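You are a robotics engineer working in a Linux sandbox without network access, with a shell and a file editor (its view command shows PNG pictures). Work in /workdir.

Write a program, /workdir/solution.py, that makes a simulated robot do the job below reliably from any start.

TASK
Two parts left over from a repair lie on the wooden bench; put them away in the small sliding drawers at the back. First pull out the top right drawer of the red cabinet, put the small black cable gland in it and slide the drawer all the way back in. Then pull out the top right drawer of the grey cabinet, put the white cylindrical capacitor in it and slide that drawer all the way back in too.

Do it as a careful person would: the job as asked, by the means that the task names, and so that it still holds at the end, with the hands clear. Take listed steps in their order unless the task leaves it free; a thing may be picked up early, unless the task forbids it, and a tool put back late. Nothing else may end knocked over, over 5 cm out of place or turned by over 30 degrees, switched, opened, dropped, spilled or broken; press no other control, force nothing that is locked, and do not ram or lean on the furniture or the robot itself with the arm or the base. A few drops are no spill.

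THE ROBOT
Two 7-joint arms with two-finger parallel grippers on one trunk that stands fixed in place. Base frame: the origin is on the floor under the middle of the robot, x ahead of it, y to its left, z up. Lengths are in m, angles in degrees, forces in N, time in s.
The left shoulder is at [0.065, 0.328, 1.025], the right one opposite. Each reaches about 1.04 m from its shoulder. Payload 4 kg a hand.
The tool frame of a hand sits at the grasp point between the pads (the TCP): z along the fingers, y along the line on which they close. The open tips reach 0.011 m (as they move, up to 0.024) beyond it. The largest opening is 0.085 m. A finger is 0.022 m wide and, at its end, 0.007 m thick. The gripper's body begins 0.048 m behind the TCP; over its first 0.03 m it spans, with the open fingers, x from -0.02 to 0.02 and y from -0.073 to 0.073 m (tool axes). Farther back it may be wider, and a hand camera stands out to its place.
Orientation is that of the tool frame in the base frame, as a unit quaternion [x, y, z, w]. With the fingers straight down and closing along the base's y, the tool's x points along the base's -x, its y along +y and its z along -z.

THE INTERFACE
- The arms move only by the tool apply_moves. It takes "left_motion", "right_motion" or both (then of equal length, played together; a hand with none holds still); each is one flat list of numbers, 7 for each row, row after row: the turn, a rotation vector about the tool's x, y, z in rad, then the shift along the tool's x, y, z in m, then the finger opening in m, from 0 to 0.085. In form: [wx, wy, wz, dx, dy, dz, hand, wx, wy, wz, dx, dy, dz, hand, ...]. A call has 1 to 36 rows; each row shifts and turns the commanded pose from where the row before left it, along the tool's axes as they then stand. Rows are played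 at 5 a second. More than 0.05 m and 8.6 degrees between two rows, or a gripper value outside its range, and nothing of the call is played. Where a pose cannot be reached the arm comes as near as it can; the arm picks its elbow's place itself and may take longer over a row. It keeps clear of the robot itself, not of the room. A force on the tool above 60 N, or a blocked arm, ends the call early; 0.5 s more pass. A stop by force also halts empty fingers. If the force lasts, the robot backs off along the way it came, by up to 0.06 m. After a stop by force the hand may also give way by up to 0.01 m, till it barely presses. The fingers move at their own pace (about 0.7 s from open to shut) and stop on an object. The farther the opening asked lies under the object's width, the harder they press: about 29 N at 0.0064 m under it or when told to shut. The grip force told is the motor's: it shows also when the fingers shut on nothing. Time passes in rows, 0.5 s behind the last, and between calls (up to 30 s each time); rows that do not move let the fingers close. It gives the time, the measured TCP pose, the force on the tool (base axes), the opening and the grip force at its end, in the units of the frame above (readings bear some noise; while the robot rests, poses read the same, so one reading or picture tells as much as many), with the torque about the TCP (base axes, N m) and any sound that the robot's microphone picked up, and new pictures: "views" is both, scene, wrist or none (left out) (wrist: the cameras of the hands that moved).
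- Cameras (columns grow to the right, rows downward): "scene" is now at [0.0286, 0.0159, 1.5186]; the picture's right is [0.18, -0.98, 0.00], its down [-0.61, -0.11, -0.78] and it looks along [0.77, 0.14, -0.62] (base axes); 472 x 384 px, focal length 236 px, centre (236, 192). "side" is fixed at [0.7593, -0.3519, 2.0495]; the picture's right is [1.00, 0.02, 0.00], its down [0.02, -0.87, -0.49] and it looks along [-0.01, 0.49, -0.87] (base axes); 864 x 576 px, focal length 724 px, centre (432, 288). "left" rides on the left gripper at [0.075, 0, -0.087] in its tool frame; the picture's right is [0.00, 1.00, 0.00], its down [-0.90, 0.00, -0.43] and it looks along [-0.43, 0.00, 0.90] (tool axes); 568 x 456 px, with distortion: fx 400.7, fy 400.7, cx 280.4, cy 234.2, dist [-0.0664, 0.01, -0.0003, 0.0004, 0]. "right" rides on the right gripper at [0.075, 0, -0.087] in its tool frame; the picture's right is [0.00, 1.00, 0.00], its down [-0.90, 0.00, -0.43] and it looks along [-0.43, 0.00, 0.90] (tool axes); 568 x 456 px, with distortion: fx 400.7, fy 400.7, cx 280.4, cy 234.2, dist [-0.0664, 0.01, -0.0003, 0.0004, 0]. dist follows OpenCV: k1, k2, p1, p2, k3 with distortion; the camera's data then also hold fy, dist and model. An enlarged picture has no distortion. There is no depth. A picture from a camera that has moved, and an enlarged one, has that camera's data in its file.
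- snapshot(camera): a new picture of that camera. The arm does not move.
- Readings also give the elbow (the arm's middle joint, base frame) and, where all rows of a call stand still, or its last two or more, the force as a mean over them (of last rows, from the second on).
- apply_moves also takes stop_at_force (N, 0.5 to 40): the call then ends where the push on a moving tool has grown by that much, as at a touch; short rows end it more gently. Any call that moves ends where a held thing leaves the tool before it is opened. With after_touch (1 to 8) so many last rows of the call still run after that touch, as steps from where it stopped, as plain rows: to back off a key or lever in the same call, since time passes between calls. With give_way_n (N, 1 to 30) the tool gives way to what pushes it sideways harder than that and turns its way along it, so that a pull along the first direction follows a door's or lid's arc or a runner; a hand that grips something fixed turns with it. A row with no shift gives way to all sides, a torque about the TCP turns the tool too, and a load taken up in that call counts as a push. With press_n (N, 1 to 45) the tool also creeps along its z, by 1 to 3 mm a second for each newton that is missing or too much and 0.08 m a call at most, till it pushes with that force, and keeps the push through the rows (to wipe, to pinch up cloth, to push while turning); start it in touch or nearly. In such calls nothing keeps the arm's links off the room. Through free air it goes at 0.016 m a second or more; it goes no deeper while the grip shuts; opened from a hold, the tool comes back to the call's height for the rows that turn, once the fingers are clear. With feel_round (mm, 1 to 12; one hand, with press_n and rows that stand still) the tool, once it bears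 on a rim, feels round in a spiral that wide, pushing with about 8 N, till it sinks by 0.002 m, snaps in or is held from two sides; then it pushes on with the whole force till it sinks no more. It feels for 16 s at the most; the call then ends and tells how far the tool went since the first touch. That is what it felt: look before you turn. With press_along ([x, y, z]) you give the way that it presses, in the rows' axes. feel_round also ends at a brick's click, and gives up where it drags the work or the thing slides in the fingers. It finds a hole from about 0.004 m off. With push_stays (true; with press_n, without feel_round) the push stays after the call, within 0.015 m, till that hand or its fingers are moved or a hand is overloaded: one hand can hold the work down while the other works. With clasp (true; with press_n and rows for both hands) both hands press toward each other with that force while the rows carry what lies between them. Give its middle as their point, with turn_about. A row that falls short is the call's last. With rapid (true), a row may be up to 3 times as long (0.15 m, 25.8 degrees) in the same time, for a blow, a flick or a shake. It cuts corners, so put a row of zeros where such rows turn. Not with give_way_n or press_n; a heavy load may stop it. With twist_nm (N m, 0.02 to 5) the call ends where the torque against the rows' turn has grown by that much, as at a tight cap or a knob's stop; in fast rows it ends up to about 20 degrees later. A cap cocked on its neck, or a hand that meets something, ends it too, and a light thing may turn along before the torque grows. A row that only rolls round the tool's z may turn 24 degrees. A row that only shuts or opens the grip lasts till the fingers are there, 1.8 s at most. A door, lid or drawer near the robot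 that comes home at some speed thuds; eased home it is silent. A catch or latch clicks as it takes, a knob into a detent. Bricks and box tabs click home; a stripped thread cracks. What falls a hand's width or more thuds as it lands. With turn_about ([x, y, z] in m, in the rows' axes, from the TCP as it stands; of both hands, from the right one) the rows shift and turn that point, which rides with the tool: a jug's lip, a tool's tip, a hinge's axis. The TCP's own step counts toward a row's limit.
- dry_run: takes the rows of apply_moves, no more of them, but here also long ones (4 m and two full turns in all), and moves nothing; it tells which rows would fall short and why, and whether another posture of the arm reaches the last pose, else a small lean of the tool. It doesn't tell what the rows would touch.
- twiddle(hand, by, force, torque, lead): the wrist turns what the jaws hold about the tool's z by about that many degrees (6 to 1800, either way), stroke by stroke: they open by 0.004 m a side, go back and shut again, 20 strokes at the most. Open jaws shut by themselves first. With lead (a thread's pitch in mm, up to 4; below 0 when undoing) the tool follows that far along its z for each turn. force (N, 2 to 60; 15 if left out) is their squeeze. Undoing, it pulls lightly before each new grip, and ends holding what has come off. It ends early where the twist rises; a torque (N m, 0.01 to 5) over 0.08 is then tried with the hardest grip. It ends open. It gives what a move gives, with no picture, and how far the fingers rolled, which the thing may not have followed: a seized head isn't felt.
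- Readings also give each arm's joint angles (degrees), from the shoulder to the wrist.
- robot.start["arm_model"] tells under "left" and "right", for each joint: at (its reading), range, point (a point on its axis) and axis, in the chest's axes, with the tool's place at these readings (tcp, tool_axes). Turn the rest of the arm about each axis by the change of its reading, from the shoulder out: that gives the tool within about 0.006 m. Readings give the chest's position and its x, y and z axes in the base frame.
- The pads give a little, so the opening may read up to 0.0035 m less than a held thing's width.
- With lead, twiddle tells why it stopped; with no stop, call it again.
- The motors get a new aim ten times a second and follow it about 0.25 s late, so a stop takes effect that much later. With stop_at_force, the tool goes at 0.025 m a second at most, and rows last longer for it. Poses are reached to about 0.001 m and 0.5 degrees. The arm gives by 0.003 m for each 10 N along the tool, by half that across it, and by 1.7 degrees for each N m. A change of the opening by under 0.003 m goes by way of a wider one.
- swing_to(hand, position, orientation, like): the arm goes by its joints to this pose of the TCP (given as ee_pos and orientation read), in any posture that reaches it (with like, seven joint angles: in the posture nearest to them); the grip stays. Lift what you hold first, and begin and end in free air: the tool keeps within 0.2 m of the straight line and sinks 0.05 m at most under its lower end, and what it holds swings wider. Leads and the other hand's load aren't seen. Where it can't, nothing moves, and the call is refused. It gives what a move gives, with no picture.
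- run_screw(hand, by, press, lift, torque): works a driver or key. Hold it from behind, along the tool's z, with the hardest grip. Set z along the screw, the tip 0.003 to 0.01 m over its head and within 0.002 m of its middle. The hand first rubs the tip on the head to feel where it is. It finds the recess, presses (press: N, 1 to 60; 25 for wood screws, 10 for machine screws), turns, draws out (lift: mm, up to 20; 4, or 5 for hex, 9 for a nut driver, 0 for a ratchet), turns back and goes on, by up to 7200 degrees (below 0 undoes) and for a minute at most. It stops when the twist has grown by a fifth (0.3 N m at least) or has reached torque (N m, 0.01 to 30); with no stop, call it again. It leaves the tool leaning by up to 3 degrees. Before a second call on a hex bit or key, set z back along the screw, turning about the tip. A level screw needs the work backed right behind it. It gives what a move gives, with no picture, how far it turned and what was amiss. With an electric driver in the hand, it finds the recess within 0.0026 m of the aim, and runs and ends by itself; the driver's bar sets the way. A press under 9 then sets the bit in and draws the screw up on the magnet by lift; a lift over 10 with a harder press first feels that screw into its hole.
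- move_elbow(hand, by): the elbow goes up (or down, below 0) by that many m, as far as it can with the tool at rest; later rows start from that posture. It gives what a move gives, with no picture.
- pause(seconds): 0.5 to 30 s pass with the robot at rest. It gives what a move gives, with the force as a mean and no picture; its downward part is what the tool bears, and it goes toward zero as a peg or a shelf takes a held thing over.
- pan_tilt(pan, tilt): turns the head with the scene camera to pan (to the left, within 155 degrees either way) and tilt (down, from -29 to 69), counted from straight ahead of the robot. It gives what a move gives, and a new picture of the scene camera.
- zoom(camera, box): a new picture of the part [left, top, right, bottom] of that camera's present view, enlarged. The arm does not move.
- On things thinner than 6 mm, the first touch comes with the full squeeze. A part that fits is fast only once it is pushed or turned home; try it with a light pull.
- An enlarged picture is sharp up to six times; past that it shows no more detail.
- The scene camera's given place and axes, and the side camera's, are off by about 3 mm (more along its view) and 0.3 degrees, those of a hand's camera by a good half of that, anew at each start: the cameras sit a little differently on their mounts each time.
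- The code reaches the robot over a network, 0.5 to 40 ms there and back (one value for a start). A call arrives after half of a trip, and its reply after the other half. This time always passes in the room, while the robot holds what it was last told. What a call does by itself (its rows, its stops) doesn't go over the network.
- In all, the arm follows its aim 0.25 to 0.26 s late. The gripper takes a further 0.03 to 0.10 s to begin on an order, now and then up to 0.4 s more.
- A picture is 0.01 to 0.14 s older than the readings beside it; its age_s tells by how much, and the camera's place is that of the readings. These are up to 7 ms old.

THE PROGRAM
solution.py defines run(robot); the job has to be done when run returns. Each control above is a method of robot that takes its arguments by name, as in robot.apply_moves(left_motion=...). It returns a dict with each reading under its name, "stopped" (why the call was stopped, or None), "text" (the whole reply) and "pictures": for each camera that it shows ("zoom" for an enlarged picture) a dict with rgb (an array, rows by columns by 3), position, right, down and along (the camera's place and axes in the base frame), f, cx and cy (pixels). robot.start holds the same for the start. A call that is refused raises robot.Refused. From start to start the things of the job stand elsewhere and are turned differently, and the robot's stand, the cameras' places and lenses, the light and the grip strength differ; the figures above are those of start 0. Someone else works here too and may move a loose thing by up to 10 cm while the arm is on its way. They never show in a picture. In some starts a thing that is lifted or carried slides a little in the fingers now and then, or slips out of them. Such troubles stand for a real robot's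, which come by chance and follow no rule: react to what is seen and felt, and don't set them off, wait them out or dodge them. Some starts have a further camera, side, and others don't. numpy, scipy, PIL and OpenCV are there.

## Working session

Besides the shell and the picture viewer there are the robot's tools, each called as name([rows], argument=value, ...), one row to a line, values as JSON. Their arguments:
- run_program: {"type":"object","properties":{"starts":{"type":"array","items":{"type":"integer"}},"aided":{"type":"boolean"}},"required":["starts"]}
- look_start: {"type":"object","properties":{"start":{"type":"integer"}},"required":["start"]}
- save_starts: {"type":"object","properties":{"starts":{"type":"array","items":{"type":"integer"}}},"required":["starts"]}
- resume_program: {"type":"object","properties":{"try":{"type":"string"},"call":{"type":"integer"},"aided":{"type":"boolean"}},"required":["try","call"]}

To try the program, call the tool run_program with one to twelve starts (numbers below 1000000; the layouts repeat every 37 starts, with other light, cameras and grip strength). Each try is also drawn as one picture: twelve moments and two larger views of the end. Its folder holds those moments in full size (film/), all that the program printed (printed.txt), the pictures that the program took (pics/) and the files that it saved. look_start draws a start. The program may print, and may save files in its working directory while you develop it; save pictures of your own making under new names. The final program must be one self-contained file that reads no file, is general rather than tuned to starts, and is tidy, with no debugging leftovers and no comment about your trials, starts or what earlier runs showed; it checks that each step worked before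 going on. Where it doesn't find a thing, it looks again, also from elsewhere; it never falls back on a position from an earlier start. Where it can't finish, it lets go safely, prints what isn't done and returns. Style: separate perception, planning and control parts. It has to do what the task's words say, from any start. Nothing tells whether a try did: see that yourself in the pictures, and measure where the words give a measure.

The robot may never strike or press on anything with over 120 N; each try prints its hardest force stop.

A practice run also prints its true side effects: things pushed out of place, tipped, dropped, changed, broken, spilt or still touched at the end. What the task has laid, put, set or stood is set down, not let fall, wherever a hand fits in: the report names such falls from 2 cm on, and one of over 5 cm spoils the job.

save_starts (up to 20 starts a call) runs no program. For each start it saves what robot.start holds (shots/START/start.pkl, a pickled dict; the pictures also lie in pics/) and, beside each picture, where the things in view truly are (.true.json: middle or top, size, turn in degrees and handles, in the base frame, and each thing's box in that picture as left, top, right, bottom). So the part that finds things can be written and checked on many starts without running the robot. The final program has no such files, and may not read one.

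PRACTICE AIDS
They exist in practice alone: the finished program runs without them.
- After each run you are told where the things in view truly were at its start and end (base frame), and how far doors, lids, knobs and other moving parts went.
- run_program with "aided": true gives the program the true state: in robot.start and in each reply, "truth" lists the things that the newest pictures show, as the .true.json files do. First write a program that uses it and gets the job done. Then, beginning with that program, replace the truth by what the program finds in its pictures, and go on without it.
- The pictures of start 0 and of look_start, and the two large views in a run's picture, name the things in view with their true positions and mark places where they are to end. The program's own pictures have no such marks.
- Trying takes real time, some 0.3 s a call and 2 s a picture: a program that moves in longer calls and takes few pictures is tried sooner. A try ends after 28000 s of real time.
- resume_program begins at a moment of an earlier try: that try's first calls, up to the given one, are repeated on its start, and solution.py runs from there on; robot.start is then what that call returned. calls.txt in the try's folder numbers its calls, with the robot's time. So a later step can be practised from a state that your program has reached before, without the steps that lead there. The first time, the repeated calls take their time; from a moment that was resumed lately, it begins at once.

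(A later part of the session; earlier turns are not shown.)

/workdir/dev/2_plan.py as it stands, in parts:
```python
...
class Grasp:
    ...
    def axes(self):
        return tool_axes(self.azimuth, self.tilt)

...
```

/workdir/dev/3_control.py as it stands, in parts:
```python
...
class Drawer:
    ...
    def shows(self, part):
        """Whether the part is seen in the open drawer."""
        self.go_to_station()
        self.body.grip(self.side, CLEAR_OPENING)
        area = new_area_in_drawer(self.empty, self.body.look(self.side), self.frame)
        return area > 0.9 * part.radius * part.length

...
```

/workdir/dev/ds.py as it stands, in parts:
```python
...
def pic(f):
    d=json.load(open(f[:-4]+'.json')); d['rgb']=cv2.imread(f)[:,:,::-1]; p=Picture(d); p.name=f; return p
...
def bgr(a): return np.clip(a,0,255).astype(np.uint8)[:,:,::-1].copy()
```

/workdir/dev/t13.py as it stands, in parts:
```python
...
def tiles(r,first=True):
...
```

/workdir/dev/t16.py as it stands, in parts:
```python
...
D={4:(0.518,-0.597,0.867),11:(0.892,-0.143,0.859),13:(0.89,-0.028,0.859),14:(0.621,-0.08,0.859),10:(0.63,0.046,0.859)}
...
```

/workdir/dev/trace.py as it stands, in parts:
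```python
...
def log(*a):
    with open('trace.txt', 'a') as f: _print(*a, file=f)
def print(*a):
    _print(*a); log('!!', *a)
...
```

```bash
cd /workdir; cat dev/3_control.py
```

```text
# ======================================================================================
# Control
# ======================================================================================

TOUCH_FORCE = 3.5
CLEAR_OPENING = 0.078       # the fingers are clear of a tab, and of the camera's view
TAB_OPENING = 0.064         # the fingers straddle the tab and bear on the drawer's front alone
PARKING_AZIMUTHS = (100, 122)


class Refusal(Trouble):
    """The robot turned a call down, and nothing moved."""


def keep_trying(times, step, *arguments):
    for tries_left in reversed(range(times)):
        try:
            return step(*arguments)
        except Trouble as trouble:
            if not tries_left:
                raise
            print("Trying again: %s." % trouble)


class Body:
    """The robot's controls, with the latest readings and the poses the hands were last sent to."""

    def __init__(self, robot):
        self.robot = robot
        self.readings = dict(robot.start)
        self.aims = {side: self.pose(side) for side in SIDES}
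        self.openings = {side: FULL_OPENING for side in SIDES}

    def call(self, control, **arguments):
        try:
            reply = getattr(self.robot, control)(**arguments)
        except self.robot.Refused as refusal:
            raise Refusal("%s was refused: %s" % (control, refusal)) from None
        self.readings.update({name: value for name, value in reply.items() if value is not None})
        return reply

    def pose(self, side):
        return (np.array(self.readings[side + "_ee_pos"], float),
                Rotation.from_quat(self.readings[side + "_orientation"]).as_matrix())

    def posture(self, side):
        return np.array(self.readings[side + "_joint angles"], float)

    def gap(self, side):
        return self.readings[side + "_finger_gap"]

    def look(self, camera):
        return Picture(self.call("snapshot", camera=camera)["pictures"][camera])

    def zoom(self, camera, box):
        return Picture(self.call("zoom", camera=camera, box=box)["pictures"]["zoom"])

    def turn_head(self, pan, tilt):
        reply = self.call("pan_tilt", pan=float(np.clip(pan, -150, 150)), tilt=float(np.clip(tilt, -25, 68)))
        return Picture(reply["pictures"]["scene"])

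    def play(self, side, rows, **options):
        """Plays rows of turns and shifts; returns why they were stopped, if they were."""
        motion = [float(value) for row in rows for value in (*row, self.openings[side])]
        return self.call("apply_moves", **{side + "_motion": motion}, **options)["stopped"]

    def grip(self, side, opening):
        self.openings[side] = float(np.clip(opening, 0, FULL_OPENING))
        self.play(side, np.zeros((5, 6)))
        return self.gap(side)

    def line(self, side, position, axes=None, step=0.02, guard=None):
        """Moves the TCP straight to a position. With guard, a push that great ends the move,
        and the answer tells whether it did."""
        start, start_axes = self.aims[side]
        axes = start_axes if axes is None else axes
        shift, turn = position - start, Rotation.from_matrix(start_axes.T @ axes).as_rotvec()
        count = int(np.clip(np.ceil(max(np.linalg.norm(shift) / step, np.linalg.norm(turn) / 0.1)), 1, 34))
        frames = start_axes @ Rotation.from_rotvec(np.outer(np.arange(count) / count, turn)).as_matrix()
        rows = [np.r_[turn, shift @ frame] / count for frame in frames]
        if guard:
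            stopped = self.play(side, rows, stop_at_force=guard)
        else:
            stopped = self.play(side, rows + [np.zeros(6)])
        reached = self.pose(side)[0]
        if not stopped and np.linalg.norm(reached - position) < 0.006:
            self.aims[side] = (np.array(position, float), axes)
            return False
        if guard and stopped and "as much as was asked" in stopped:
            share = np.clip((reached - start) @ shift / (shift @ shift), 0, 1)
            self.aims[side] = (start + share * shift, start_axes @ Rotation.from_rotvec(share * turn).as_matrix())
            return True
        self.aims[side] = self.pose(side)
        raise Trouble("the %s hand did not get there: %s" % (side, stopped or "it fell short"))

    def shift(self, side, by, **options):
        return self.line(side, self.aims[side][0] + by, **options)

    def swing(self, side, position, axes, posture):
        reply = self.call("swing_to", hand=side, position=position.tolist(), like=posture.tolist(),
                          orientation=Rotation.from_matrix(axes).as_quat().tolist())
        if reply["stopped"]:
            self.aims[side] = self.pose(side)
            raise Trouble("the %s arm was stopped: %s" % (side, reply["stopped"]))
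        self.aims[side] = (np.array(position, float), axes)


class Arms:
    """Takes the arms through the room on planned paths."""

    def __init__(self, body, planner):
        self.body, self.planner = body, planner
        self.parked = {}
        self.grasp = None           # of the part that a hand holds

    def update_planner(self):
        self.planner.postures = {side: self.body.posture(side) for side in SIDES}

    def take_hold(self, grasp):
        self.grasp = grasp
        self.planner.arms[grasp.side].carry(grasp.held)

    def lose_hold(self):
        self.planner.arms[self.grasp.side].carry(None)
        self.grasp = None

    def check_hold(self):
        grasp = self.grasp
        if grasp and not grasp.fits(self.body.gap(grasp.side)):
            self.lose_hold()
            raise Trouble("the %s slipped out of the fingers" % grasp.held.part.name)

    def swing(self, side, start, end, pose=None):
        """Swings from one posture to another. A swing that is refused is made in halves."""
        pose = pose or [values[0] for values in self.planner.arms[side].chain(end[None])[2:]]
        try:
            self.body.swing(side, *pose, end)
        except Refusal:
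            if np.abs(end - start).max() > 8:
                self.swing(side, start, (start + end) / 2)
                self.swing(side, (start + end) / 2, end, pose)
            elif self.body.line(side, *pose, step=0.01, guard=10):
                raise Trouble("something is in the way of the %s hand" % side) from None
        finally:
            self.check_hold()

    def travel(self, side, poses, part=None):
        """Takes the hand to the first of these poses, in a posture that suits them all."""
        self.update_planner()
        option = self.planner.posture_for(side, poses, part)
        if option is None:
            raise Trouble("the %s hand cannot get to its place" % side)
        corners = self.planner.path(side, option[1], part)
        stops = np.vstack([corners[0]] + [np.linspace(a, b, int(np.abs(b - a).max() / 40) + 2)[1:]
                                          for a, b in zip(corners, corners[1:])])
        self.parked.pop(side, None)
        for start, end in zip(stops[:-2], stops[1:]):
            self.swing(side, start, end)
        self.swing(side, stops[-2], stops[-1], poses[0])
        self.update_planner()

    def park(self, sides=SIDES, aside=PARKING_AZIMUTHS[0]):
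        for side in sides:
            if self.parked.get(side) != aside:
                self.travel(side, [self.planner.parking(side, aside)])
                self.parked[side] = aside

    def go(self, side, poses, part=None):
        """Travels with the other arm out of the way."""
        self.park([other for other in SIDES if other != side and other not in self.parked])
        self.travel(side, poses, part)


class Drawer:
    """The top right drawer of a cabinet, and the way a hand works it.

    Its frame lies on the cabinet's front, in the middle of the drawer's floor.
    """

    IN_CABINET = np.array([0, -1.5 * COLUMN_PITCH, TOP_DRAWER_FLOOR])

    def __init__(self, colour, cabinet, arms, eyes):
        self.colour, self.arms, self.eyes = colour, arms, eyes
        self.body, self.room = arms.body, arms.planner.room
        self.frame = cabinet.moved(self.IN_CABINET)
        self.side = None
        self.empty = None           # a picture of it, open, from the station

    @property
    def is_open(self):
        return self.colour in self.room.open_drawers

    def at_tab(self, distance, opening):
        """The TCP's place when the fingers' foremost corners are this far before the shut drawer."""
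        tilt = np.radians(TAB_TILT)
        ahead = tip_reach(opening) * np.sin(tilt) + FINGER_HALF_WIDTH * np.cos(tilt)
        return self.frame.place((FRONT_RECESS - ahead - distance, 0, TAB_HEIGHT - 0.001))

    def fingers_out(self, opening):
        """How far the fingers are from where they bear on the shut drawer."""
        return (self.at_tab(0, opening) - self.body.pose(self.side)[0]) @ self.frame.axes[0]

    def go_to_station(self):
        poses = drawer_poses(self.frame)
        position, axes = self.body.aims[self.side]
        turn = np.degrees(Rotation.from_matrix(axes.T @ poses[0][1]).magnitude())
        if np.linalg.norm(position - poses[0][0]) < 0.16 and turn < 35 and self.frame.local(position)[2] > 0:
            self.body.line(self.side, *poses[0])
        else:
            self.arms.go(self.side, poses)

    def withdraw(self):
        """Lets go of the tab and takes the hand back to the station."""
        self.body.grip(self.side, CLEAR_OPENING)
        self.body.shift(self.side, -0.03 * self.frame.axes[0], step=0.008)
        self.go_to_station()

    def pinch_tab(self):
        if abs(self.body.grip(self.side, TAB_WIDTH - 0.012) - TAB_WIDTH) > 0.004:
            raise Trouble("the fingers missed the tab of the %s cabinet's drawer" % self.colour)

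    def feel_for_tab(self):
        """Corrects the frame by touch: across by pinching the tab, and in depth on the drawer's front."""
        body, side = self.body, self.side
        inward, across, _ = self.frame.axes
        body.line(side, self.at_tab(0.045, TAB_WIDTH), tool_axes(self.frame.yaw, TAB_TILT))
        if body.line(side, self.at_tab(0.007, TAB_WIDTH), step=0.005, guard=TOUCH_FORCE):
            body.shift(side, -0.007 * inward)
        self.pinch_tab()
        for _ in range(2):
            body.shift(side, across * ((body.pose(side)[0] - body.aims[side][0]) @ across))
        self.frame = self.frame.moved((0, self.frame.local(body.pose(side)[0])[1], 0))
        body.grip(side, TAB_OPENING)
        if not body.line(side, self.at_tab(-0.012, TAB_OPENING), step=0.002, guard=TOUCH_FORCE):
            raise Trouble("the front of the %s cabinet's drawer is not where it was seen" % self.colour)
        self.frame = self.frame.moved((-self.fingers_out(TAB_OPENING), 0, 0))

    def pull(self):
        """Pulls the drawer out to its stop, from where the fingers bear on its front."""
        body, side = self.body, self.side
        body.line(side, self.at_tab(self.fingers_out(TAB_OPENING) + 0.003, TAB_WIDTH))
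        self.pinch_tab()
        self.room.open_drawers[self.colour] = self.frame
        body.line(side, self.at_tab(DRAWER_TRAVEL - 0.009, TAB_WIDTH), step=0.005, guard=25)
        body.line(side, self.at_tab(DRAWER_TRAVEL + 0.009, TAB_WIDTH), step=0.002, guard=6)
        if abs(body.gap(side) - TAB_WIDTH) > 0.004 or self.fingers_out(TAB_WIDTH) < DRAWER_TRAVEL - 0.004:
            raise Trouble("the %s cabinet's drawer did not come right out" % self.colour)

    def open(self):
        if self.is_open:
            self.shut()
        self.arms.update_planner()
        self.side = self.side or self.arms.planner.hand_for(self.frame)
        self.go_to_station()
        self.body.grip(self.side, CLEAR_OPENING)
        cabinet = self.eyes.check_cabinet(self.side, self.frame.moved(-self.IN_CABINET))
        self.frame = cabinet.moved(self.IN_CABINET)
        try:
            self.feel_for_tab()
            self.pull()
        finally:
            self.withdraw()
        self.empty = self.body.look(self.side)

    def shows(self, part):
        """Whether the part is seen in the open drawer."""
        self.go_to_station()
        self.body.grip(self.side, CLEAR_OPENING)
        area = new_area_in_drawer(self.empty, self.body.look(self.side), self.frame)
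        return area > 0.9 * part.radius * part.length

    def shut(self):
        """Eases the drawer home. Where it sticks, it is pulled out again."""
        body, side = self.body, self.side
        self.go_to_station()
        body.grip(side, TAB_OPENING + 0.004)
        try:
            body.line(side, self.at_tab(DRAWER_TRAVEL + 0.035, TAB_OPENING))
            body.line(side, self.at_tab(0.012, TAB_OPENING), step=0.005, guard=10)
            body.grip(side, TAB_OPENING)
            body.line(side, self.at_tab(-0.008, TAB_OPENING), step=0.002, guard=5)
            left_open = self.fingers_out(TAB_OPENING)
            if left_open > 0.0025:
                self.pull()
                raise Trouble("the %s cabinet's drawer stuck %.0f mm from shut" % (self.colour, 1000 * left_open))
            if left_open < -0.004:
                raise Trouble("the fingers missed the %s cabinet's drawer" % self.colour)
            del self.room.open_drawers[self.colour]
        finally:
            self.withdraw()


class Job:
    def __init__(self, robot):
        self.body = Body(robot)
        self.room = Room(level=min(self.body.pose(side)[0][2] for side in SIDES) + 0.02)
        self.planner = Planner(robot.start, self.room)
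        self.arms = Arms(self.body, self.planner)
        self.eyes = Eyes(self.body)
        self.first_view = Picture(robot.start["pictures"]["scene"]), self.planner.arm_balls()
        self.parkings = cycle(PARKING_AZIMUTHS)
        self.on_bench = [GLAND, CAPACITOR]

    # ---- looking about

    def find_drawers(self):
        self.arms.park(aside=next(self.parkings))
        red = self.eyes.find_red_cabinet()
        cabinets = {"red": red, "grey": self.eyes.find_grey_cabinet(red)}
        self.room.row = red
        self.room.set_front(red)
        with suppress(Trouble):
            self.map_bench(*self.first_view)
        return {colour: Drawer(colour, cabinet, self.arms, self.eyes) for colour, cabinet in cabinets.items()}

    def map_bench(self, picture, arm_balls):
        bounds = BenchView(picture, self.room.row).heights(arm_balls)
        self.room.narrow_down(*bounds, [arm.shoulder for arm in self.planner.arms.values()])

    def look_over_bench(self):
        wide = self.eyes.face(self.room.row.place((-0.3, 0.05, 0)))
        self.arms.update_planner()
        self.map_bench(wide, self.planner.arm_balls())
        return wide

    def survey(self, aside=PARKING_AZIMUTHS[0]):
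        """Maps the bench with the arms out of the view, and finds the parts on it."""
        self.arms.park(aside=aside)
        wide = self.look_over_bench()
        self.room.parts = self.eyes.find_parts(wide, self.room.row, self.on_bench, self.planner.reachable_places())

    def search_for(self, part):
        """Looks for a part with the head, past the arms in two ways, then from above with each hand."""
        for aside in PARKING_AZIMUTHS:
            self.survey(aside)
            if part in self.room.parts:
                return
        for side in SIDES:
            for pose in self.planner.lookouts(side):
                self.arms.go(side, [pose])
                self.body.grip(side, FULL_OPENING)
                seen = self.eyes.find_from_hand(side, self.room.front, part)
                if seen:
                    self.room.parts[part] = seen
                    return
        self.eyes.false_leads.clear()
        raise Trouble("the %s is nowhere in sight" % part.name)

    # ---- handling a part

    def hover_over(self, part, choose):
        """Brings a hand over the part and looks again. Returns the grasp for what it sees."""
        for _ in range(4):
            self.arms.update_planner()
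            grasp = choose(self.room.parts[part])
            self.arms.go(grasp.side, grasp.poses(), part)
            self.body.grip(grasp.side, CLEAR_OPENING)
            expected = self.room.parts.pop(part)
            seen = self.eyes.find_from_hand(grasp.side, self.room.front, part)
            if seen is None:
                self.eyes.false_leads.append(expected.centre)
                raise Trouble("the %s is no longer where it was seen" % part.name)
            self.room.parts[part] = seen
            grasp = adjusted(grasp, expected, seen)
            if grasp:
                return grasp
        raise Trouble("the %s does not stay where it is seen" % part.name)

    def pick(self, part, choose):
        body, grasp = self.body, self.hover_over(part, choose)
        side, (hover, spot) = grasp.side, (position for position, _ in grasp.poses())
        del self.room.parts[part]
        try:
            body.grip(side, grasp.opening)
            body.line(side, grasp.short_by(0.06), grasp.axes, step=0.01)
            if body.line(side, spot, step=0.005, guard=TOUCH_FORCE):
                body.shift(side, grasp.short_by(0.003) - spot)
            if np.linalg.norm(body.aims[side][0] - spot) > 0.009:
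                raise Trouble("something is in the way of the fingers beside the %s" % part.name)
            if not grasp.fits(body.grip(side, 0)):
                body.grip(side, grasp.opening)
                raise Trouble("the fingers missed the %s" % part.name)
            self.arms.take_hold(replace(grasp, position=body.aims[side][0]))
        finally:
            body.line(side, hover, step=0.01)
        self.arms.check_hold()

    def let_go(self):
        side = self.arms.grasp.side
        self.arms.check_hold()
        self.body.grip(side, self.body.gap(side) + 0.008)
        self.arms.lose_hold()

    def set_down(self, spots):
        """Sets the held part down on the first of these spots on the bench that suits the arm."""
        self.arms.update_planner()
        ways = self.planner.ways_to_set_down(self.arms.grasp, spots)
        if not ways:
            raise Trouble("there is no place to set the part down")
        way = ways[0][1]
        hover, spot = (position for position, _ in way.poses())
        self.arms.go(way.side, way.poses(), way.held.part)
        try:
            if not self.body.line(way.side, spot + 0.012 * UP, step=0.005, guard=TOUCH_FORCE):
                self.body.line(way.side, spot - 0.01 * UP, step=0.002, guard=TOUCH_FORCE)
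            self.let_go()
            self.room.parts[way.held.part] = way.part_in_room
            self.body.grip(way.side, way.opening)
        finally:
            self.body.line(way.side, hover, step=0.01)

    def put_in(self, drawer):
        """Lowers the held part into the open drawer till it or the hand touches, and lets go."""
        body, grasp = self.body, self.arms.grasp
        side = grasp.side
        self.arms.update_planner()
        option = self.planner.best_release(grasp.held, self.planner.placing_costs(side, drawer.frame))
        if option is None:
            raise Trouble("the %s is held badly for the drawer" % grasp.held.part.name)
        poses = option[1].poses(drawer.frame)
        above, spot = (position for position, _ in poses)
        self.arms.go(side, poses)
        try:
            if not body.line(side, spot + 0.015 * UP, step=0.005, guard=TOUCH_FORCE):
                body.line(side, spot - 0.014 * UP, step=0.002, guard=TOUCH_FORCE)
            if body.aims[side][0][2] > spot[2] + 0.022:
                raise Trouble("something is in the way of the hand over the drawer")
            body.shift(side, np.clip(spot[2] - body.aims[side][0][2], 0.002, 0.005) * UP)
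            self.let_go()
        finally:
            body.line(side, above, step=0.008)

    def put_back(self):
        """Sets down what a hand still holds, near where it was taken up."""
        with suppress(Trouble):
            self.arms.check_hold()
        grasp = self.arms.grasp
        if grasp:
            self.set_down([grasp.part_in_room.centre])

    def choose_grasp(self, seen, drawer):
        options = (self.planner.grasps_for_drawer(seen, drawer.frame, drawer.side)
                   or self.planner.grasps_for_moving(seen, self.planner.handy_spots(drawer.frame)))
        if not options:
            self.eyes.false_leads.append(self.room.parts.pop(seen.part).centre)
            raise Trouble("no hand can get at the %s" % seen.part.name)
        return options[0][1]

    def load(self, part, drawer):
        """Gets the part into the open drawer, from wherever it is now."""
        self.put_back()
        if part not in self.room.parts:
            if drawer.shows(part):
                return
            self.search_for(part)
        self.pick(part, lambda seen: self.choose_grasp(seen, drawer))
        grasp = self.arms.grasp
        if not self.planner.best_release(grasp.held, self.planner.placing_costs(grasp.side, drawer.frame)):
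            self.set_down(self.planner.handy_spots(drawer.frame))
            raise Trouble("the %s had to be moved to a better place first" % part.name)
        self.put_in(drawer)
        if not drawer.shows(part):
            raise Trouble("the %s is not seen in the drawer" % part.name)

    # ---- the whole job

    def put_away(self, part, drawer):
        keep_trying(2, self.survey)
        try:
            keep_trying(3, drawer.open)
            self.room.set_front(drawer.frame.moved(-TOP_DRAWER_FLOOR * UP))
            with suppress(Trouble):
                self.look_over_bench()
            keep_trying(7, self.load, part, drawer)
            self.on_bench.remove(part)
        finally:
            keep_trying(2, self.put_back)
            if drawer.is_open:
                keep_trying(3, drawer.shut)

    def carry_out(self):
        """Does the job. Returns what is not done."""
        tasks = {GLAND: "red", CAPACITOR: "grey"}
        not_done = []
        try:
            for side in SIDES:
                self.body.shift(side, 0.09 * UP, step=0.01)
            drawers = keep_trying(3, self.find_drawers)
        except Trouble as trouble:
            return ["nothing is put away: %s" % trouble]
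        for part, colour in tasks.items():
            try:
                self.put_away(part, drawers[colour])
            except Trouble as trouble:
                not_done.append("putting the %s away in the %s cabinet: %s" % (part.name, colour, trouble))
        with suppress(Trouble):
            self.arms.park()
        return not_done


def run(robot):
    not_done = Job(robot).carry_out()
    for what in not_done:
        print("Not done: %s." % what)
    if not not_done:
        print("Both parts are put away, and both drawers are shut.")
```

```bash
cd /workdir; cat dev/1b_cabinets.py; cat dev/trace.py dev/drop.py dev/ds.py dev/ed.py dev/t13.py dev/t16.py dev/tr.sh
```

```text
def grid_points(*axes):
    return np.stack(np.meshgrid(*axes, indexing="ij"), -1)


def best_fit(score, spans, guesses=0):
    """The change with the highest score, and that score.

    The search sets out from no change and from the best of so many guesses within the spans.
    """
    starts = np.random.default_rng(0).uniform(-1, 1, (guesses, len(spans)))
    starts = [np.zeros(len(spans)), *sorted(starts, key=lambda x: -score(x * spans))[:4]]
    simplex = np.vstack([np.zeros(len(spans)), 0.2 * np.eye(len(spans))])
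    fits = [minimize(lambda x: -score(x * spans), start, method="Nelder-Mead",
                     options={"initial_simplex": start + simplex, "xatol": 0.01, "fatol": 1e-3})
            for start in starts]
    best = min(fits, key=lambda fit: fit.fun)
    return best.x * spans, -best.fun


def red_patches(picture):
    """The middles of the largest red patches, in pixels."""
    red, green, blue = np.moveaxis(picture.rgb + 5, -1, 0)
    mask = (red > 1.5 * green) & (red > 1.4 * blue) & (green - blue < 0.2 * (red - blue))
    mask = cv2.morphologyEx(mask.astype(np.uint8), cv2.MORPH_CLOSE, np.ones((9, 9)))
    boxes = sorted(cv2.connectedComponentsWithStats(mask)[2][1:], key=lambda box: -box[4])
    return [box[:2] + box[2:4] / 2 for box in boxes[:3] if box[4] > 200]


class CabinetView:
    """Fits the pattern of a cabinet's drawer fronts, which are lighter than their frame, to a picture."""

    CELL = 0.004

    def __init__(self, picture):
        self.picture = picture
        light = np.log(picture.rgb[..., 1] + 10)
        self.detail = np.clip(cv2.GaussianBlur(light, (0, 0), 1.0) - cv2.GaussianBlur(light, (0, 0), 6), -0.2, 0.2)
        self.light = cv2.GaussianBlur(light, (0, 0), 0.8)
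        _, y, z = np.moveaxis(self.front(0, 0), -1, 0)
        fronts = ((np.abs(y % COLUMN_PITCH - COLUMN_PITCH / 2) < FRONT_WIDTH / 2) & (np.abs(y) < 2 * COLUMN_PITCH)
                  & ((z - FRONT_BOTTOM) % ROW_PITCH < FRONT_TOP - FRONT_BOTTOM) & (z > FRONT_BOTTOM))
        self.pattern = cv2.GaussianBlur(fronts.astype(np.float32), (0, 0), 0.7)

    def front(self, wider, taller):
        """A grid of points on a cabinet's front, and so many cells beyond it."""
        y = self.CELL * np.arange(-wider, round(CABINET_WIDTH / self.CELL) + wider + 1) - CABINET_WIDTH / 2
        z = self.CELL * np.arange(-taller, round(CABINET_HEIGHT / self.CELL) + taller + 1)
        return grid_points([FRONT_RECESS], y, z)[0]

    def slide(self, cabinet, across, up):
        """The best match within these distances in the plane of a cabinet's front, and its place."""
        margins = np.round(np.array([across, up]) / self.CELL).astype(int)
        points = cabinet.place(self.front(*margins))
        flat = self.picture.sample(self.detail, points)
        match = cv2.matchTemplate(flat, self.pattern, cv2.TM_CCOEFF_NORMED)
        shift = (np.unravel_index(match.argmax(), match.shape) - margins) * self.CELL
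        return float(match.max()), cabinet.moved((0, *shift))

    def search(self, ray):
        """The best match for a cabinet somewhere along a ray from the camera, and its place."""
        middles = self.picture.position + np.outer(np.geomspace(0.6, 1.6, 26), ray)
        guesses = [Frame(middle - CABINET_HEIGHT / 2 * UP, azimuth_of(ray) + turn)
                   for middle in middles for turn in range(-42, 43, 6)]
        return max((self.slide(guess, 0.11, 0.18) for guess in guesses), key=lambda found: found[0])

    def refine(self, cabinet):
        """The cabinet's frame with the drawers' edges laid on those in the picture."""
        along = np.linspace(0.15, 0.85, 6)
        sides = [(s * FRONT_WIDTH / 2, FRONT_BOTTOM + t * (FRONT_TOP - FRONT_BOTTOM), s, 0)
                 for s in (-1, 1) for t in along]
        bottoms = [((t - 0.5) * FRONT_WIDTH, FRONT_SHADOW, 0, -1) for t in along]
        edges = np.array([(FRONT_RECESS, y + column * COLUMN_PITCH, z + row * ROW_PITCH, 0, out_y, out_z)
                          for y, z, out_y, out_z in sides + bottoms
                          for column in (-1.5, -0.5, 0.5, 1.5) for row in range(4)])
        edges = edges[self.picture.shows(cabinet.place(edges[:, :3]), 12)]
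        if len(edges) < 80:
            raise Trouble("too little of the cabinet is in view")
        sight = unit(cabinet.place(edges[:, :3].mean(0)) - self.picture.position)
        ways = np.array([cabinet.axes[1], UP, sight])

        def shifted(change):
            return Frame(cabinet.origin + change[:3] @ ways, cabinet.yaw + change[3])

        def contrast(change):
            inside, gap = self.picture.sample(self.light, shifted(change).place(pairs))
            return np.tanh((inside - gap) / 0.2).mean()

        pairs = np.array([edges[:, :3] + outward * edges[:, 3:] for outward in (-0.003, 0.0012)])
        return shifted(best_fit(contrast, np.array([0.008, 0.010, 0.02, 1.5]), 600)[0])

    def frame_shade(self, cabinet):
        """The colour of the upright bars between the drawers, as a share of that of the drawers' fronts."""
        z = np.add.outer(ROW_PITCH * np.arange(4), np.linspace(FRONT_BOTTOM + 0.012, FRONT_TOP - 0.012, 5)).ravel()
        bars, fronts = (self.picture.sample(self.picture.rgb, cabinet.place(grid_points([0], COLUMN_PITCH * y, z)[0]))
                        for y in (np.arange(-1, 2), np.arange(-1.5, 2)))
        return np.percentile(bars, 30, (0, 1)) / (np.median(fronts, (0, 1)) + 1)




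# ---- development trace
import sys, pickle
np.set_printoptions(precision=4, suppress=True, linewidth=200)
_call = Body.call
_print = print
TRUTH = {}
def log(*a):
    with open('trace.txt', 'a') as f: _print(*a, file=f)
def print(*a):
    _print(*a); log('!!', *a)
def _traced(self, control, **a):
    who = [f.f_code.co_name for f in (sys._getframe(i) for i in range(1, 7)) if f.f_code.co_name not in ('play', 'run', 'w', 'shift', '_traced')]
    self.n = getattr(self, 'n', 0) + 1
    for t in self.readings.get('truth', []): TRUTH[t['name']] = t
    try:
        r = _call(self, control, **a)
    except Trouble as e:
        log(self.n, who, 'REFUSED', e, a); _print('refused', control); raise
    for t in r.get('truth') or []: TRUTH[t['name']] = t
    side = a.get('hand') or ('left' if 'left_motion' in a else 'right' if 'right_motion' in a else None)
    if side:
        log(self.n, '%.0fs' % r['time_s'], '<'.join(who[:2]), side[0], self.pose(side)[0], 'F', r[side + '_ft_force'], 'gap', r[side + '_finger_gap'],
              'q', np.round(self.posture(side)).astype(int), ('like d%.0f' % np.abs(self.posture(side) - a['like']).max()) if 'like' in a else '',
              ('TOUCH' if 'as much as was asked' in r['stopped'] else 'STOP ' + r['stopped']) if r['stopped'] else '', [l for l in r['text'].split('\n') if 'sound' in l or 'heard' in l] or '')
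    else:
        log(self.n, '<'.join(who[:3]), control, a)
    return r
Body.call = _traced
def _show(v):
    if isinstance(v, Frame): return 'Frame %s yaw %.2f' % (v.origin, v.yaw)
    if isinstance(v, Sighting):
        t = TRUTH.get(v.part.name)
        return '%s mid %s %s match %.2f' % (v.part.name, v.along(v.part.length / 2), 'standing' if v.standing else 'lying %.0f' % azimuth_of(v.axis), v.match) + (' TRUE %s tilt %s yaw %s' % (t['centre'], t.get('tilt'), t.get('yaw')) if t else '')
    if isinstance(v, Grasp): return 'Grasp %s az %.0f tilt %.0f %s' % (v.side, v.azimuth, v.tilt, v.position)
    if isinstance(v, dict): return '; '.join(_show(x) for x in v.values())
    if isinstance(v, (tuple, list)): return ' '.join(_show(x) for x in v)
    return '%.5f' % v if isinstance(v, float) else str(v)
def _wrap(owner, name):
    f = owner[name] if isinstance(owner, dict) else getattr(owner, name)
    def w(*a, **k):
        r = f(*a, **k)
        if r is not None: log('  >', name, _show(r))
        return r
    if isinstance(owner, dict): owner[name] = w
    else: setattr(owner, name, w)
for _n in ('find_red_cabinet', 'find_grey_cabinet', 'check_cabinet', 'find_parts', 'find_from_hand'): _wrap(Eyes, _n)
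_wrap(BenchView, 'find'); _wrap(CabinetView, 'frame_shade'); _wrap(Job, 'choose_grasp'); _wrap(globals(), 'new_area_in_drawer')
_nd = Room.narrow_down
def _narrow(self, least, greatest, shoulders):
    _nd(self, least, greatest, shoulders); self.k = getattr(self, 'k', 0) + 1
    cv2.imwrite('map%d.png' % self.k, (np.vstack([m[::-1, ::-1] for m in (least, greatest, self.heights)]) * 800).astype(np.uint8))
Room.narrow_down = _narrow
_ab = Planner.arm_balls
def _balls(self):
    r = _ab(self); self.k = getattr(self, 'k', 0) + 1; pickle.dump(r, open('balls%d.pkl' % self.k, 'wb')); return r
Planner.arm_balls = _balls
_lg = Job.let_go
def _let_go(self):
    g = self.arms.grasp
    if g and 'truth' in self.body.readings:
        self.body.look(g.side); t = TRUTH.get(g.held.part.name); p, a = self.body.pose(g.side)
        if t: log('  > held: true', 1000 * (np.array(t['centre']) - p) @ a, 'tilt', t.get('tilt'), 'planned', 1000 * g.held.along(g.held.part.length / 2), 'tilt %.0f' % np.degrees(np.arccos((a @ g.held.axis)[2])))
    _lg(self)
Job.let_go = _let_go


# ---- development: lets each part fall once on its way
_put_in = Job.put_in
DROPPED = set()
def _dropping(self, drawer):
    g = self.arms.grasp; part = g.held.part
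    if part not in DROPPED:
        DROPPED.add(part)
        rnd = np.random.default_rng(int(1e4 * abs(g.position.sum())))
        for _ in range(30):
            spot = drawer.frame.place((rnd.uniform(-0.2, -0.03), rnd.uniform(-0.05, 0.25) * (1 if part is GLAND else -1), rnd.uniform(-0.15, -0.05)))
            poses = [(spot, tool_axes(drawer.frame.yaw + rnd.uniform(-70, 70), rnd.uniform(35, 75)))]
            self.arms.update_planner()
            if self.planner.posture_for(g.side, poses): break
        self.arms.go(g.side, poses)
        self.body.grip(g.side, 0.06); self.body.grip(g.side, 0)
        self.arms.check_hold()
    _put_in(self, drawer)
Job.put_in = _dropping
import json, glob, re, os, sys
exec(open('/workdir/dev/0_head.py').read()+''.join(open(f).read() for f in sorted(glob.glob('/workdir/dev/1[a-d]_*.py'))))
np.set_printoptions(precision=4, suppress=True, linewidth=180)
from sheet import sheet
def pic(f):
    d=json.load(open(f[:-4]+'.json')); d['rgb']=cv2.imread(f)[:,:,::-1]; p=Picture(d); p.name=f; return p
def truth(i):
    T={}
    for f in sorted(glob.glob(f'/workdir/shots/{i%37}/pics/000_*.true.json')):
        for t in json.load(open(f))['things']: T.setdefault(t['name'],t)
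    return T
def cabs(i):
    T=truth(i); C={}
    for k,n in (('red','third'),('grey','second')):
        t=T[n+' top right small parts cabinet drawer']; yaw=azimuth_of(-np.array(t['axis']))
        C[k]=Frame(np.array(t['handles'][0]),yaw).moved((0.008,1.5*COLUMN_PITCH,-TAB_HEIGHT-TOP_DRAWER_FLOOR))
    return C
RUNS={0:'/workdir/runs/006_start0',**{i:f'/workdir/runs/007_start{i}' for i in (4,8,17,18,22)}}
def pics(run,kind): return [f for f in sorted(glob.glob(f'{run}/pics/*.png')) if re.search(kind,os.path.basename(f)) and not os.path.basename(f).startswith('000')]
def bgr(a): return np.clip(a,0,255).astype(np.uint8)[:,:,::-1].copy()
def edit(f, *pairs):
    s=open(f).read()
    for a,b in pairs:
        assert s.count(a)==1,(f,a,s.count(a))
        s=s.replace(a,b)
    open(f,'w').write(s)
# contact sheet of true and false part candidates in tiles
from ds import *
from multiprocessing import Pool
import pickle
def rowof(r):
    m=re.search(r'find_red_cabinet Frame \[([^]]*)\] yaw (\S+)',open(r+'/trace.txt').read())
    return Frame(np.array(m.group(1).split(),float),float(m.group(2)))
def tiles(r,first=True):
    out=[]
    for f in pics(r,'zoom|left|right'):
        if 'zoom' not in f:
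            if first and out: break
            continue
        p=pic(f)
        if p.axes[2][2]<-.62 and abs(p.focal[0]/json.load(open(r+'/pics/000_scene.json'))['f']/ (p.width/472) -3)<.05: out.append(f)
    return out
def one(a):
    f,i,r=a; T=truth(i); v=BenchView(pic(f),rowof(r)); out=[]
    for part in (GLAND,CAPACITOR):
        for spot in v.spots(part)[:3]:
            fits=v.fit(part,spot); d=np.hypot(*(spot-T[part.name]['centre'])[:2]); b=best_of(fits)
            if not v.picture.shows(b.outline()).all(): continue
            if d<.035 or b.match>LEAST_MATCH[part.dark]-.12:
                c=v.picture.project(b.centre); h=int(.045*v.picture.scale(b.centre))
                im=cv2.resize(cv2.getRectSubPix(bgr(v.picture.rgb),(2*h,2*h),tuple(c)),(150,150),interpolation=cv2.INTER_CUBIC)
                cv2.putText(im,'%d %.2f/%.2f'%(i,fits[0].match,fits[1].match),(2,14),0,.5,(0,255,0) if d<.035 else (0,0,255),1)
                out.append((part.name,d<.035,b.match+.12*b.standing,im,i))
    return out
if __name__=='__main__':
    J=[(f,int(r.split('start')[1].strip('/')),r) for r in sys.argv[1:] for f in tiles(r)]
    R=sum(Pool(2).map(one,J),[]); rows=[]
    for n in (GLAND.name,CAPACITOR.name):
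        for t in (True,False):
            L=sorted([x for x in R if x[0]==n and x[1]==t],key=lambda x:x[2] if t else -x[2]); seen={}; 
            L=[x for x in L if seen.setdefault(x[4],[]).append(1) or len(seen[x[4]])<=(1 if t else 2)]
            print(n,t,' '.join('%d:%.2f'%(x[4],x[2]) for x in L)); L=[x[3] for x in L[:12]]
            rows.append(np.hstack(L+[np.zeros((150,150,3),np.uint8)]*(12-len(L))))
    cv2.imwrite('/tmp/s.png',np.vstack(rows))
from t13 import *
D={4:(0.518,-0.597,0.867),11:(0.892,-0.143,0.859),13:(0.89,-0.028,0.859),14:(0.621,-0.08,0.859),10:(0.63,0.046,0.859)}
def views(i):
    r=f'../data/013_start{i}'; c=np.array(D[i]); out=[]; last=[]
    for f in pics(r,'zoom|left|right'):
        if int(os.path.basename(f)[:3])<75: continue
        p=pic(f)
        if p.shows(c,15) and p.axes[2][2]>-1.1 and (c-p.position)@p.axes[2]>0:
            key=np.r_[p.position,p.project(c)/3000]
            if any(np.linalg.norm(key-k)<.02 for k in last): continue
            last.append(key); out.append(p)
    return r,c,out
if __name__=='__main__':
  rows=[]
  for i in D:
    r,c,P=views(i); L=[]
    P=[p for p in P if 'zoom' in p.name][:2]+sorted([p for p in P if 'zoom' not in p.name],key=lambda p:np.linalg.norm(p.position-c))[:6]
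    for p in P:
        h=int(.045*p.scale(c)); im=cv2.resize(cv2.getRectSubPix(bgr(p.rgb),(2*h,2*h),tuple(p.project(c))),(200,200),interpolation=cv2.INTER_CUBIC)
        v=BenchView(p,rowof(r) if 'zoom' in p.name else cabs(i)['red']); fits=v.fit(GLAND,np.r_[c[:2],v.level])
        cv2.putText(im,'%d %s %.2f/%.2f'%(i,p.name.split('/')[-1][:5],fits[0].match,fits[-1].match),(2,14),0,.5,(0,255,0),1); L.append(im)
    rows.append(np.hstack(L+[np.zeros((200,200,3),np.uint8)]*(8-len(L))))
  cv2.imwrite('/tmp/s.png',np.vstack(rows))
#!/bin/bash
# tr.sh run : compact trace
grep -vE 'zoom<find_parts|> find c|^[0-9]+ [0-9]+s grip<(open|shut|withdraw|shows|pinch|feel|hover)|line<(feel_for_tab|pull|withdraw|shut)|look<|frame_shade|turn_head' /workdir/runs/$1/trace.txt | sed -E 's/ F \[[^]]*\]//; s/ +/ /g; s/\[ /[/g; s/ like d[0-4] ?$//; s/swing<travel/sw/; s/([0-9]\.[0-9]{3})[0-9]/\1/g; s/ tilt [0-9]+ yaw -?[0-9.]+//g' | cut -c1-${2:-190}
```

```bash
cd /workdir/dev; time python3 t16.py
```

```text
real	0m13.656s
user	0m13.431s
sys	0m0.420s
```

View /tmp/s.png

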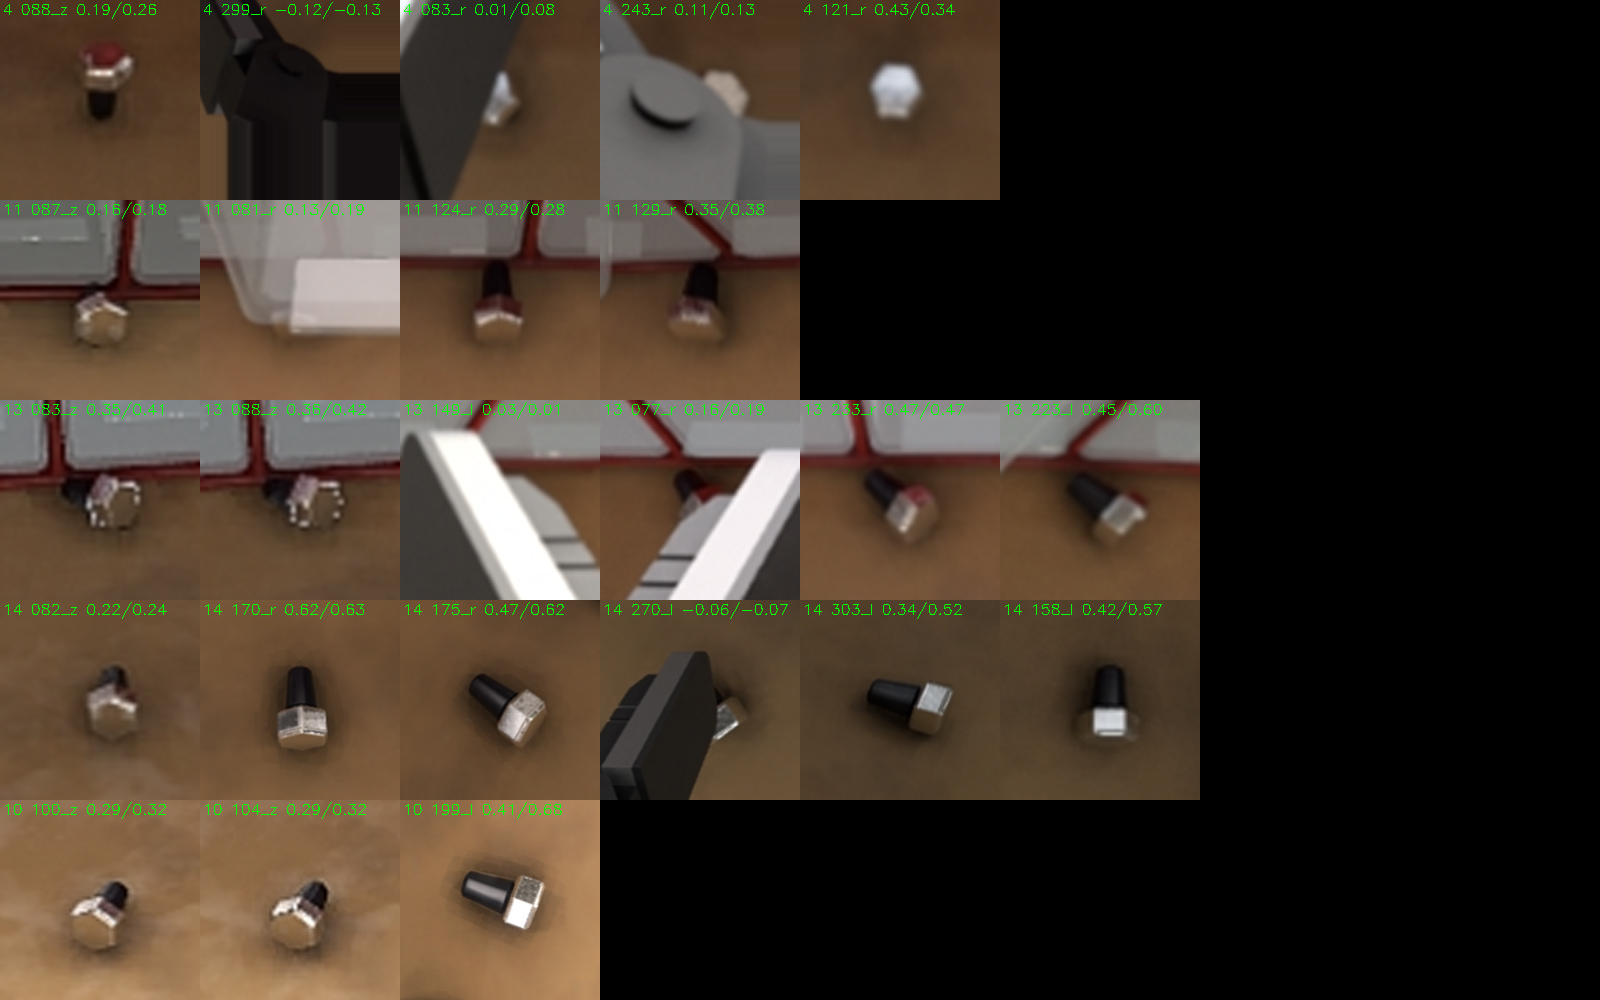

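```bash
cd /workdir/dev; cat > t17.py <<'E'
from t13 import *
from t16 import D
def pairs(i):
    r=f'../data/013_start{i}'; T=[pic(f) for f in tiles(r,False)]; first={}; out=[]
    for p in T:
        key=tuple(np.round(np.r_[p.axes[2]*200,p.centre/5]).astype(int))
        if key in first: out.append((first[key],p))
        else: first[key]=p
    return r,out
if __name__=='__main__':
  rows=[]
  for i in D:
    r,P=pairs(i); c=np.array(D[i]); print(i,len(P),[(a.name[-12:-9],b.name[-12:-9]) for a,b in P][:14])
    P=[(a,b) for a,b in P if b.shows(c,10) and int(b.name[-12:-9])>75][:1]
    for a,b in P:
        print(a.position-b.position,a.axes[2]-b.axes[2],a.centre,b.centre,a.rgb.shape)
        la,lb=(np.log(cv2.GaussianBlur(p.rgb,(0,0),1)+10) for p in (a,b)); d=lb-la; d-=np.median(d,(0,1))
        rows.append(np.hstack([bgr(a.rgb),bgr(b.rgb),bgr(128+400*d)]))
  cv2.imwrite('/tmp/s.png',cv2.resize(np.vstack(rows),None,fx=.8,fy=.8,interpolation=cv2.INTER_AREA))
E
python3 t17.py
```

```text
4 55 [('022', '088'), ('023', '089'), ('024', '090'), ('026', '091'), ('027', '093'), ('022', '102'), ('023', '103'), ('024', '104'), ('026', '105'), ('027', '107'), ('022', '111'), ('023', '112'), ('024', '113'), ('026', '114')]
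[0. 0. 0.] [0. 0. 0.] [237.  191.5] [237.  191.5] (384, 472, 3)
11 28 [('022', '087'), ('023', '088'), ('024', '089'), ('026', '090'), ('027', '092'), ('029', '093'), ('030', '094'), ('022', '099'), ('023', '100'), ('024', '101'), ('026', '102'), ('027', '104'), ('029', '105'), ('030', '106')]
[0. 0. 0.] [0. 0. 0.] [  0.  191.5] [  0.  191.5] (384, 472, 3)
13 65 [('022', '083'), ('023', '084'), ('024', '085'), ('026', '087'), ('027', '088'), ('022', '098'), ('023', '099'), ('024', '100'), ('026', '101'), ('027', '103'), ('022', '113'), ('023', '114'), ('024', '115'), ('026', '116')]
[0. 0. 0.] [0. 0. 0.] [ 80.2 191.5] [ 80.2 191.5] (384, 472, 3)
14 42 [('021', '082'), ('022', '083'), ('023', '084'), ('025', '086'), ('026', '087'), ('028', '088'), ('021', '101'), ('022', '102'), ('023', '103'), ('025', '104'), ('026', '106'), ('028', '107'), ('021', '119'), ('022', '120')]
[0. 0. 0.] [0. 0. 0.] [ 80.2 191.5] [ 80.2 191.5] (384, 472, 3)
10 13 [('021', '100'), ('022', '101'), ('023', '102'), ('028', '105'), ('031', '108'), ('021', '160'), ('022', '161'), ('023', '162'), ('103', '163'), ('104', '164'), ('028', '165'), ('107', '166'), ('031', '167')]
[0. 0. 0.] [0. 0. 0.] [471.5 191.5] [471.5 191.5] (384, 472, 3)
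```

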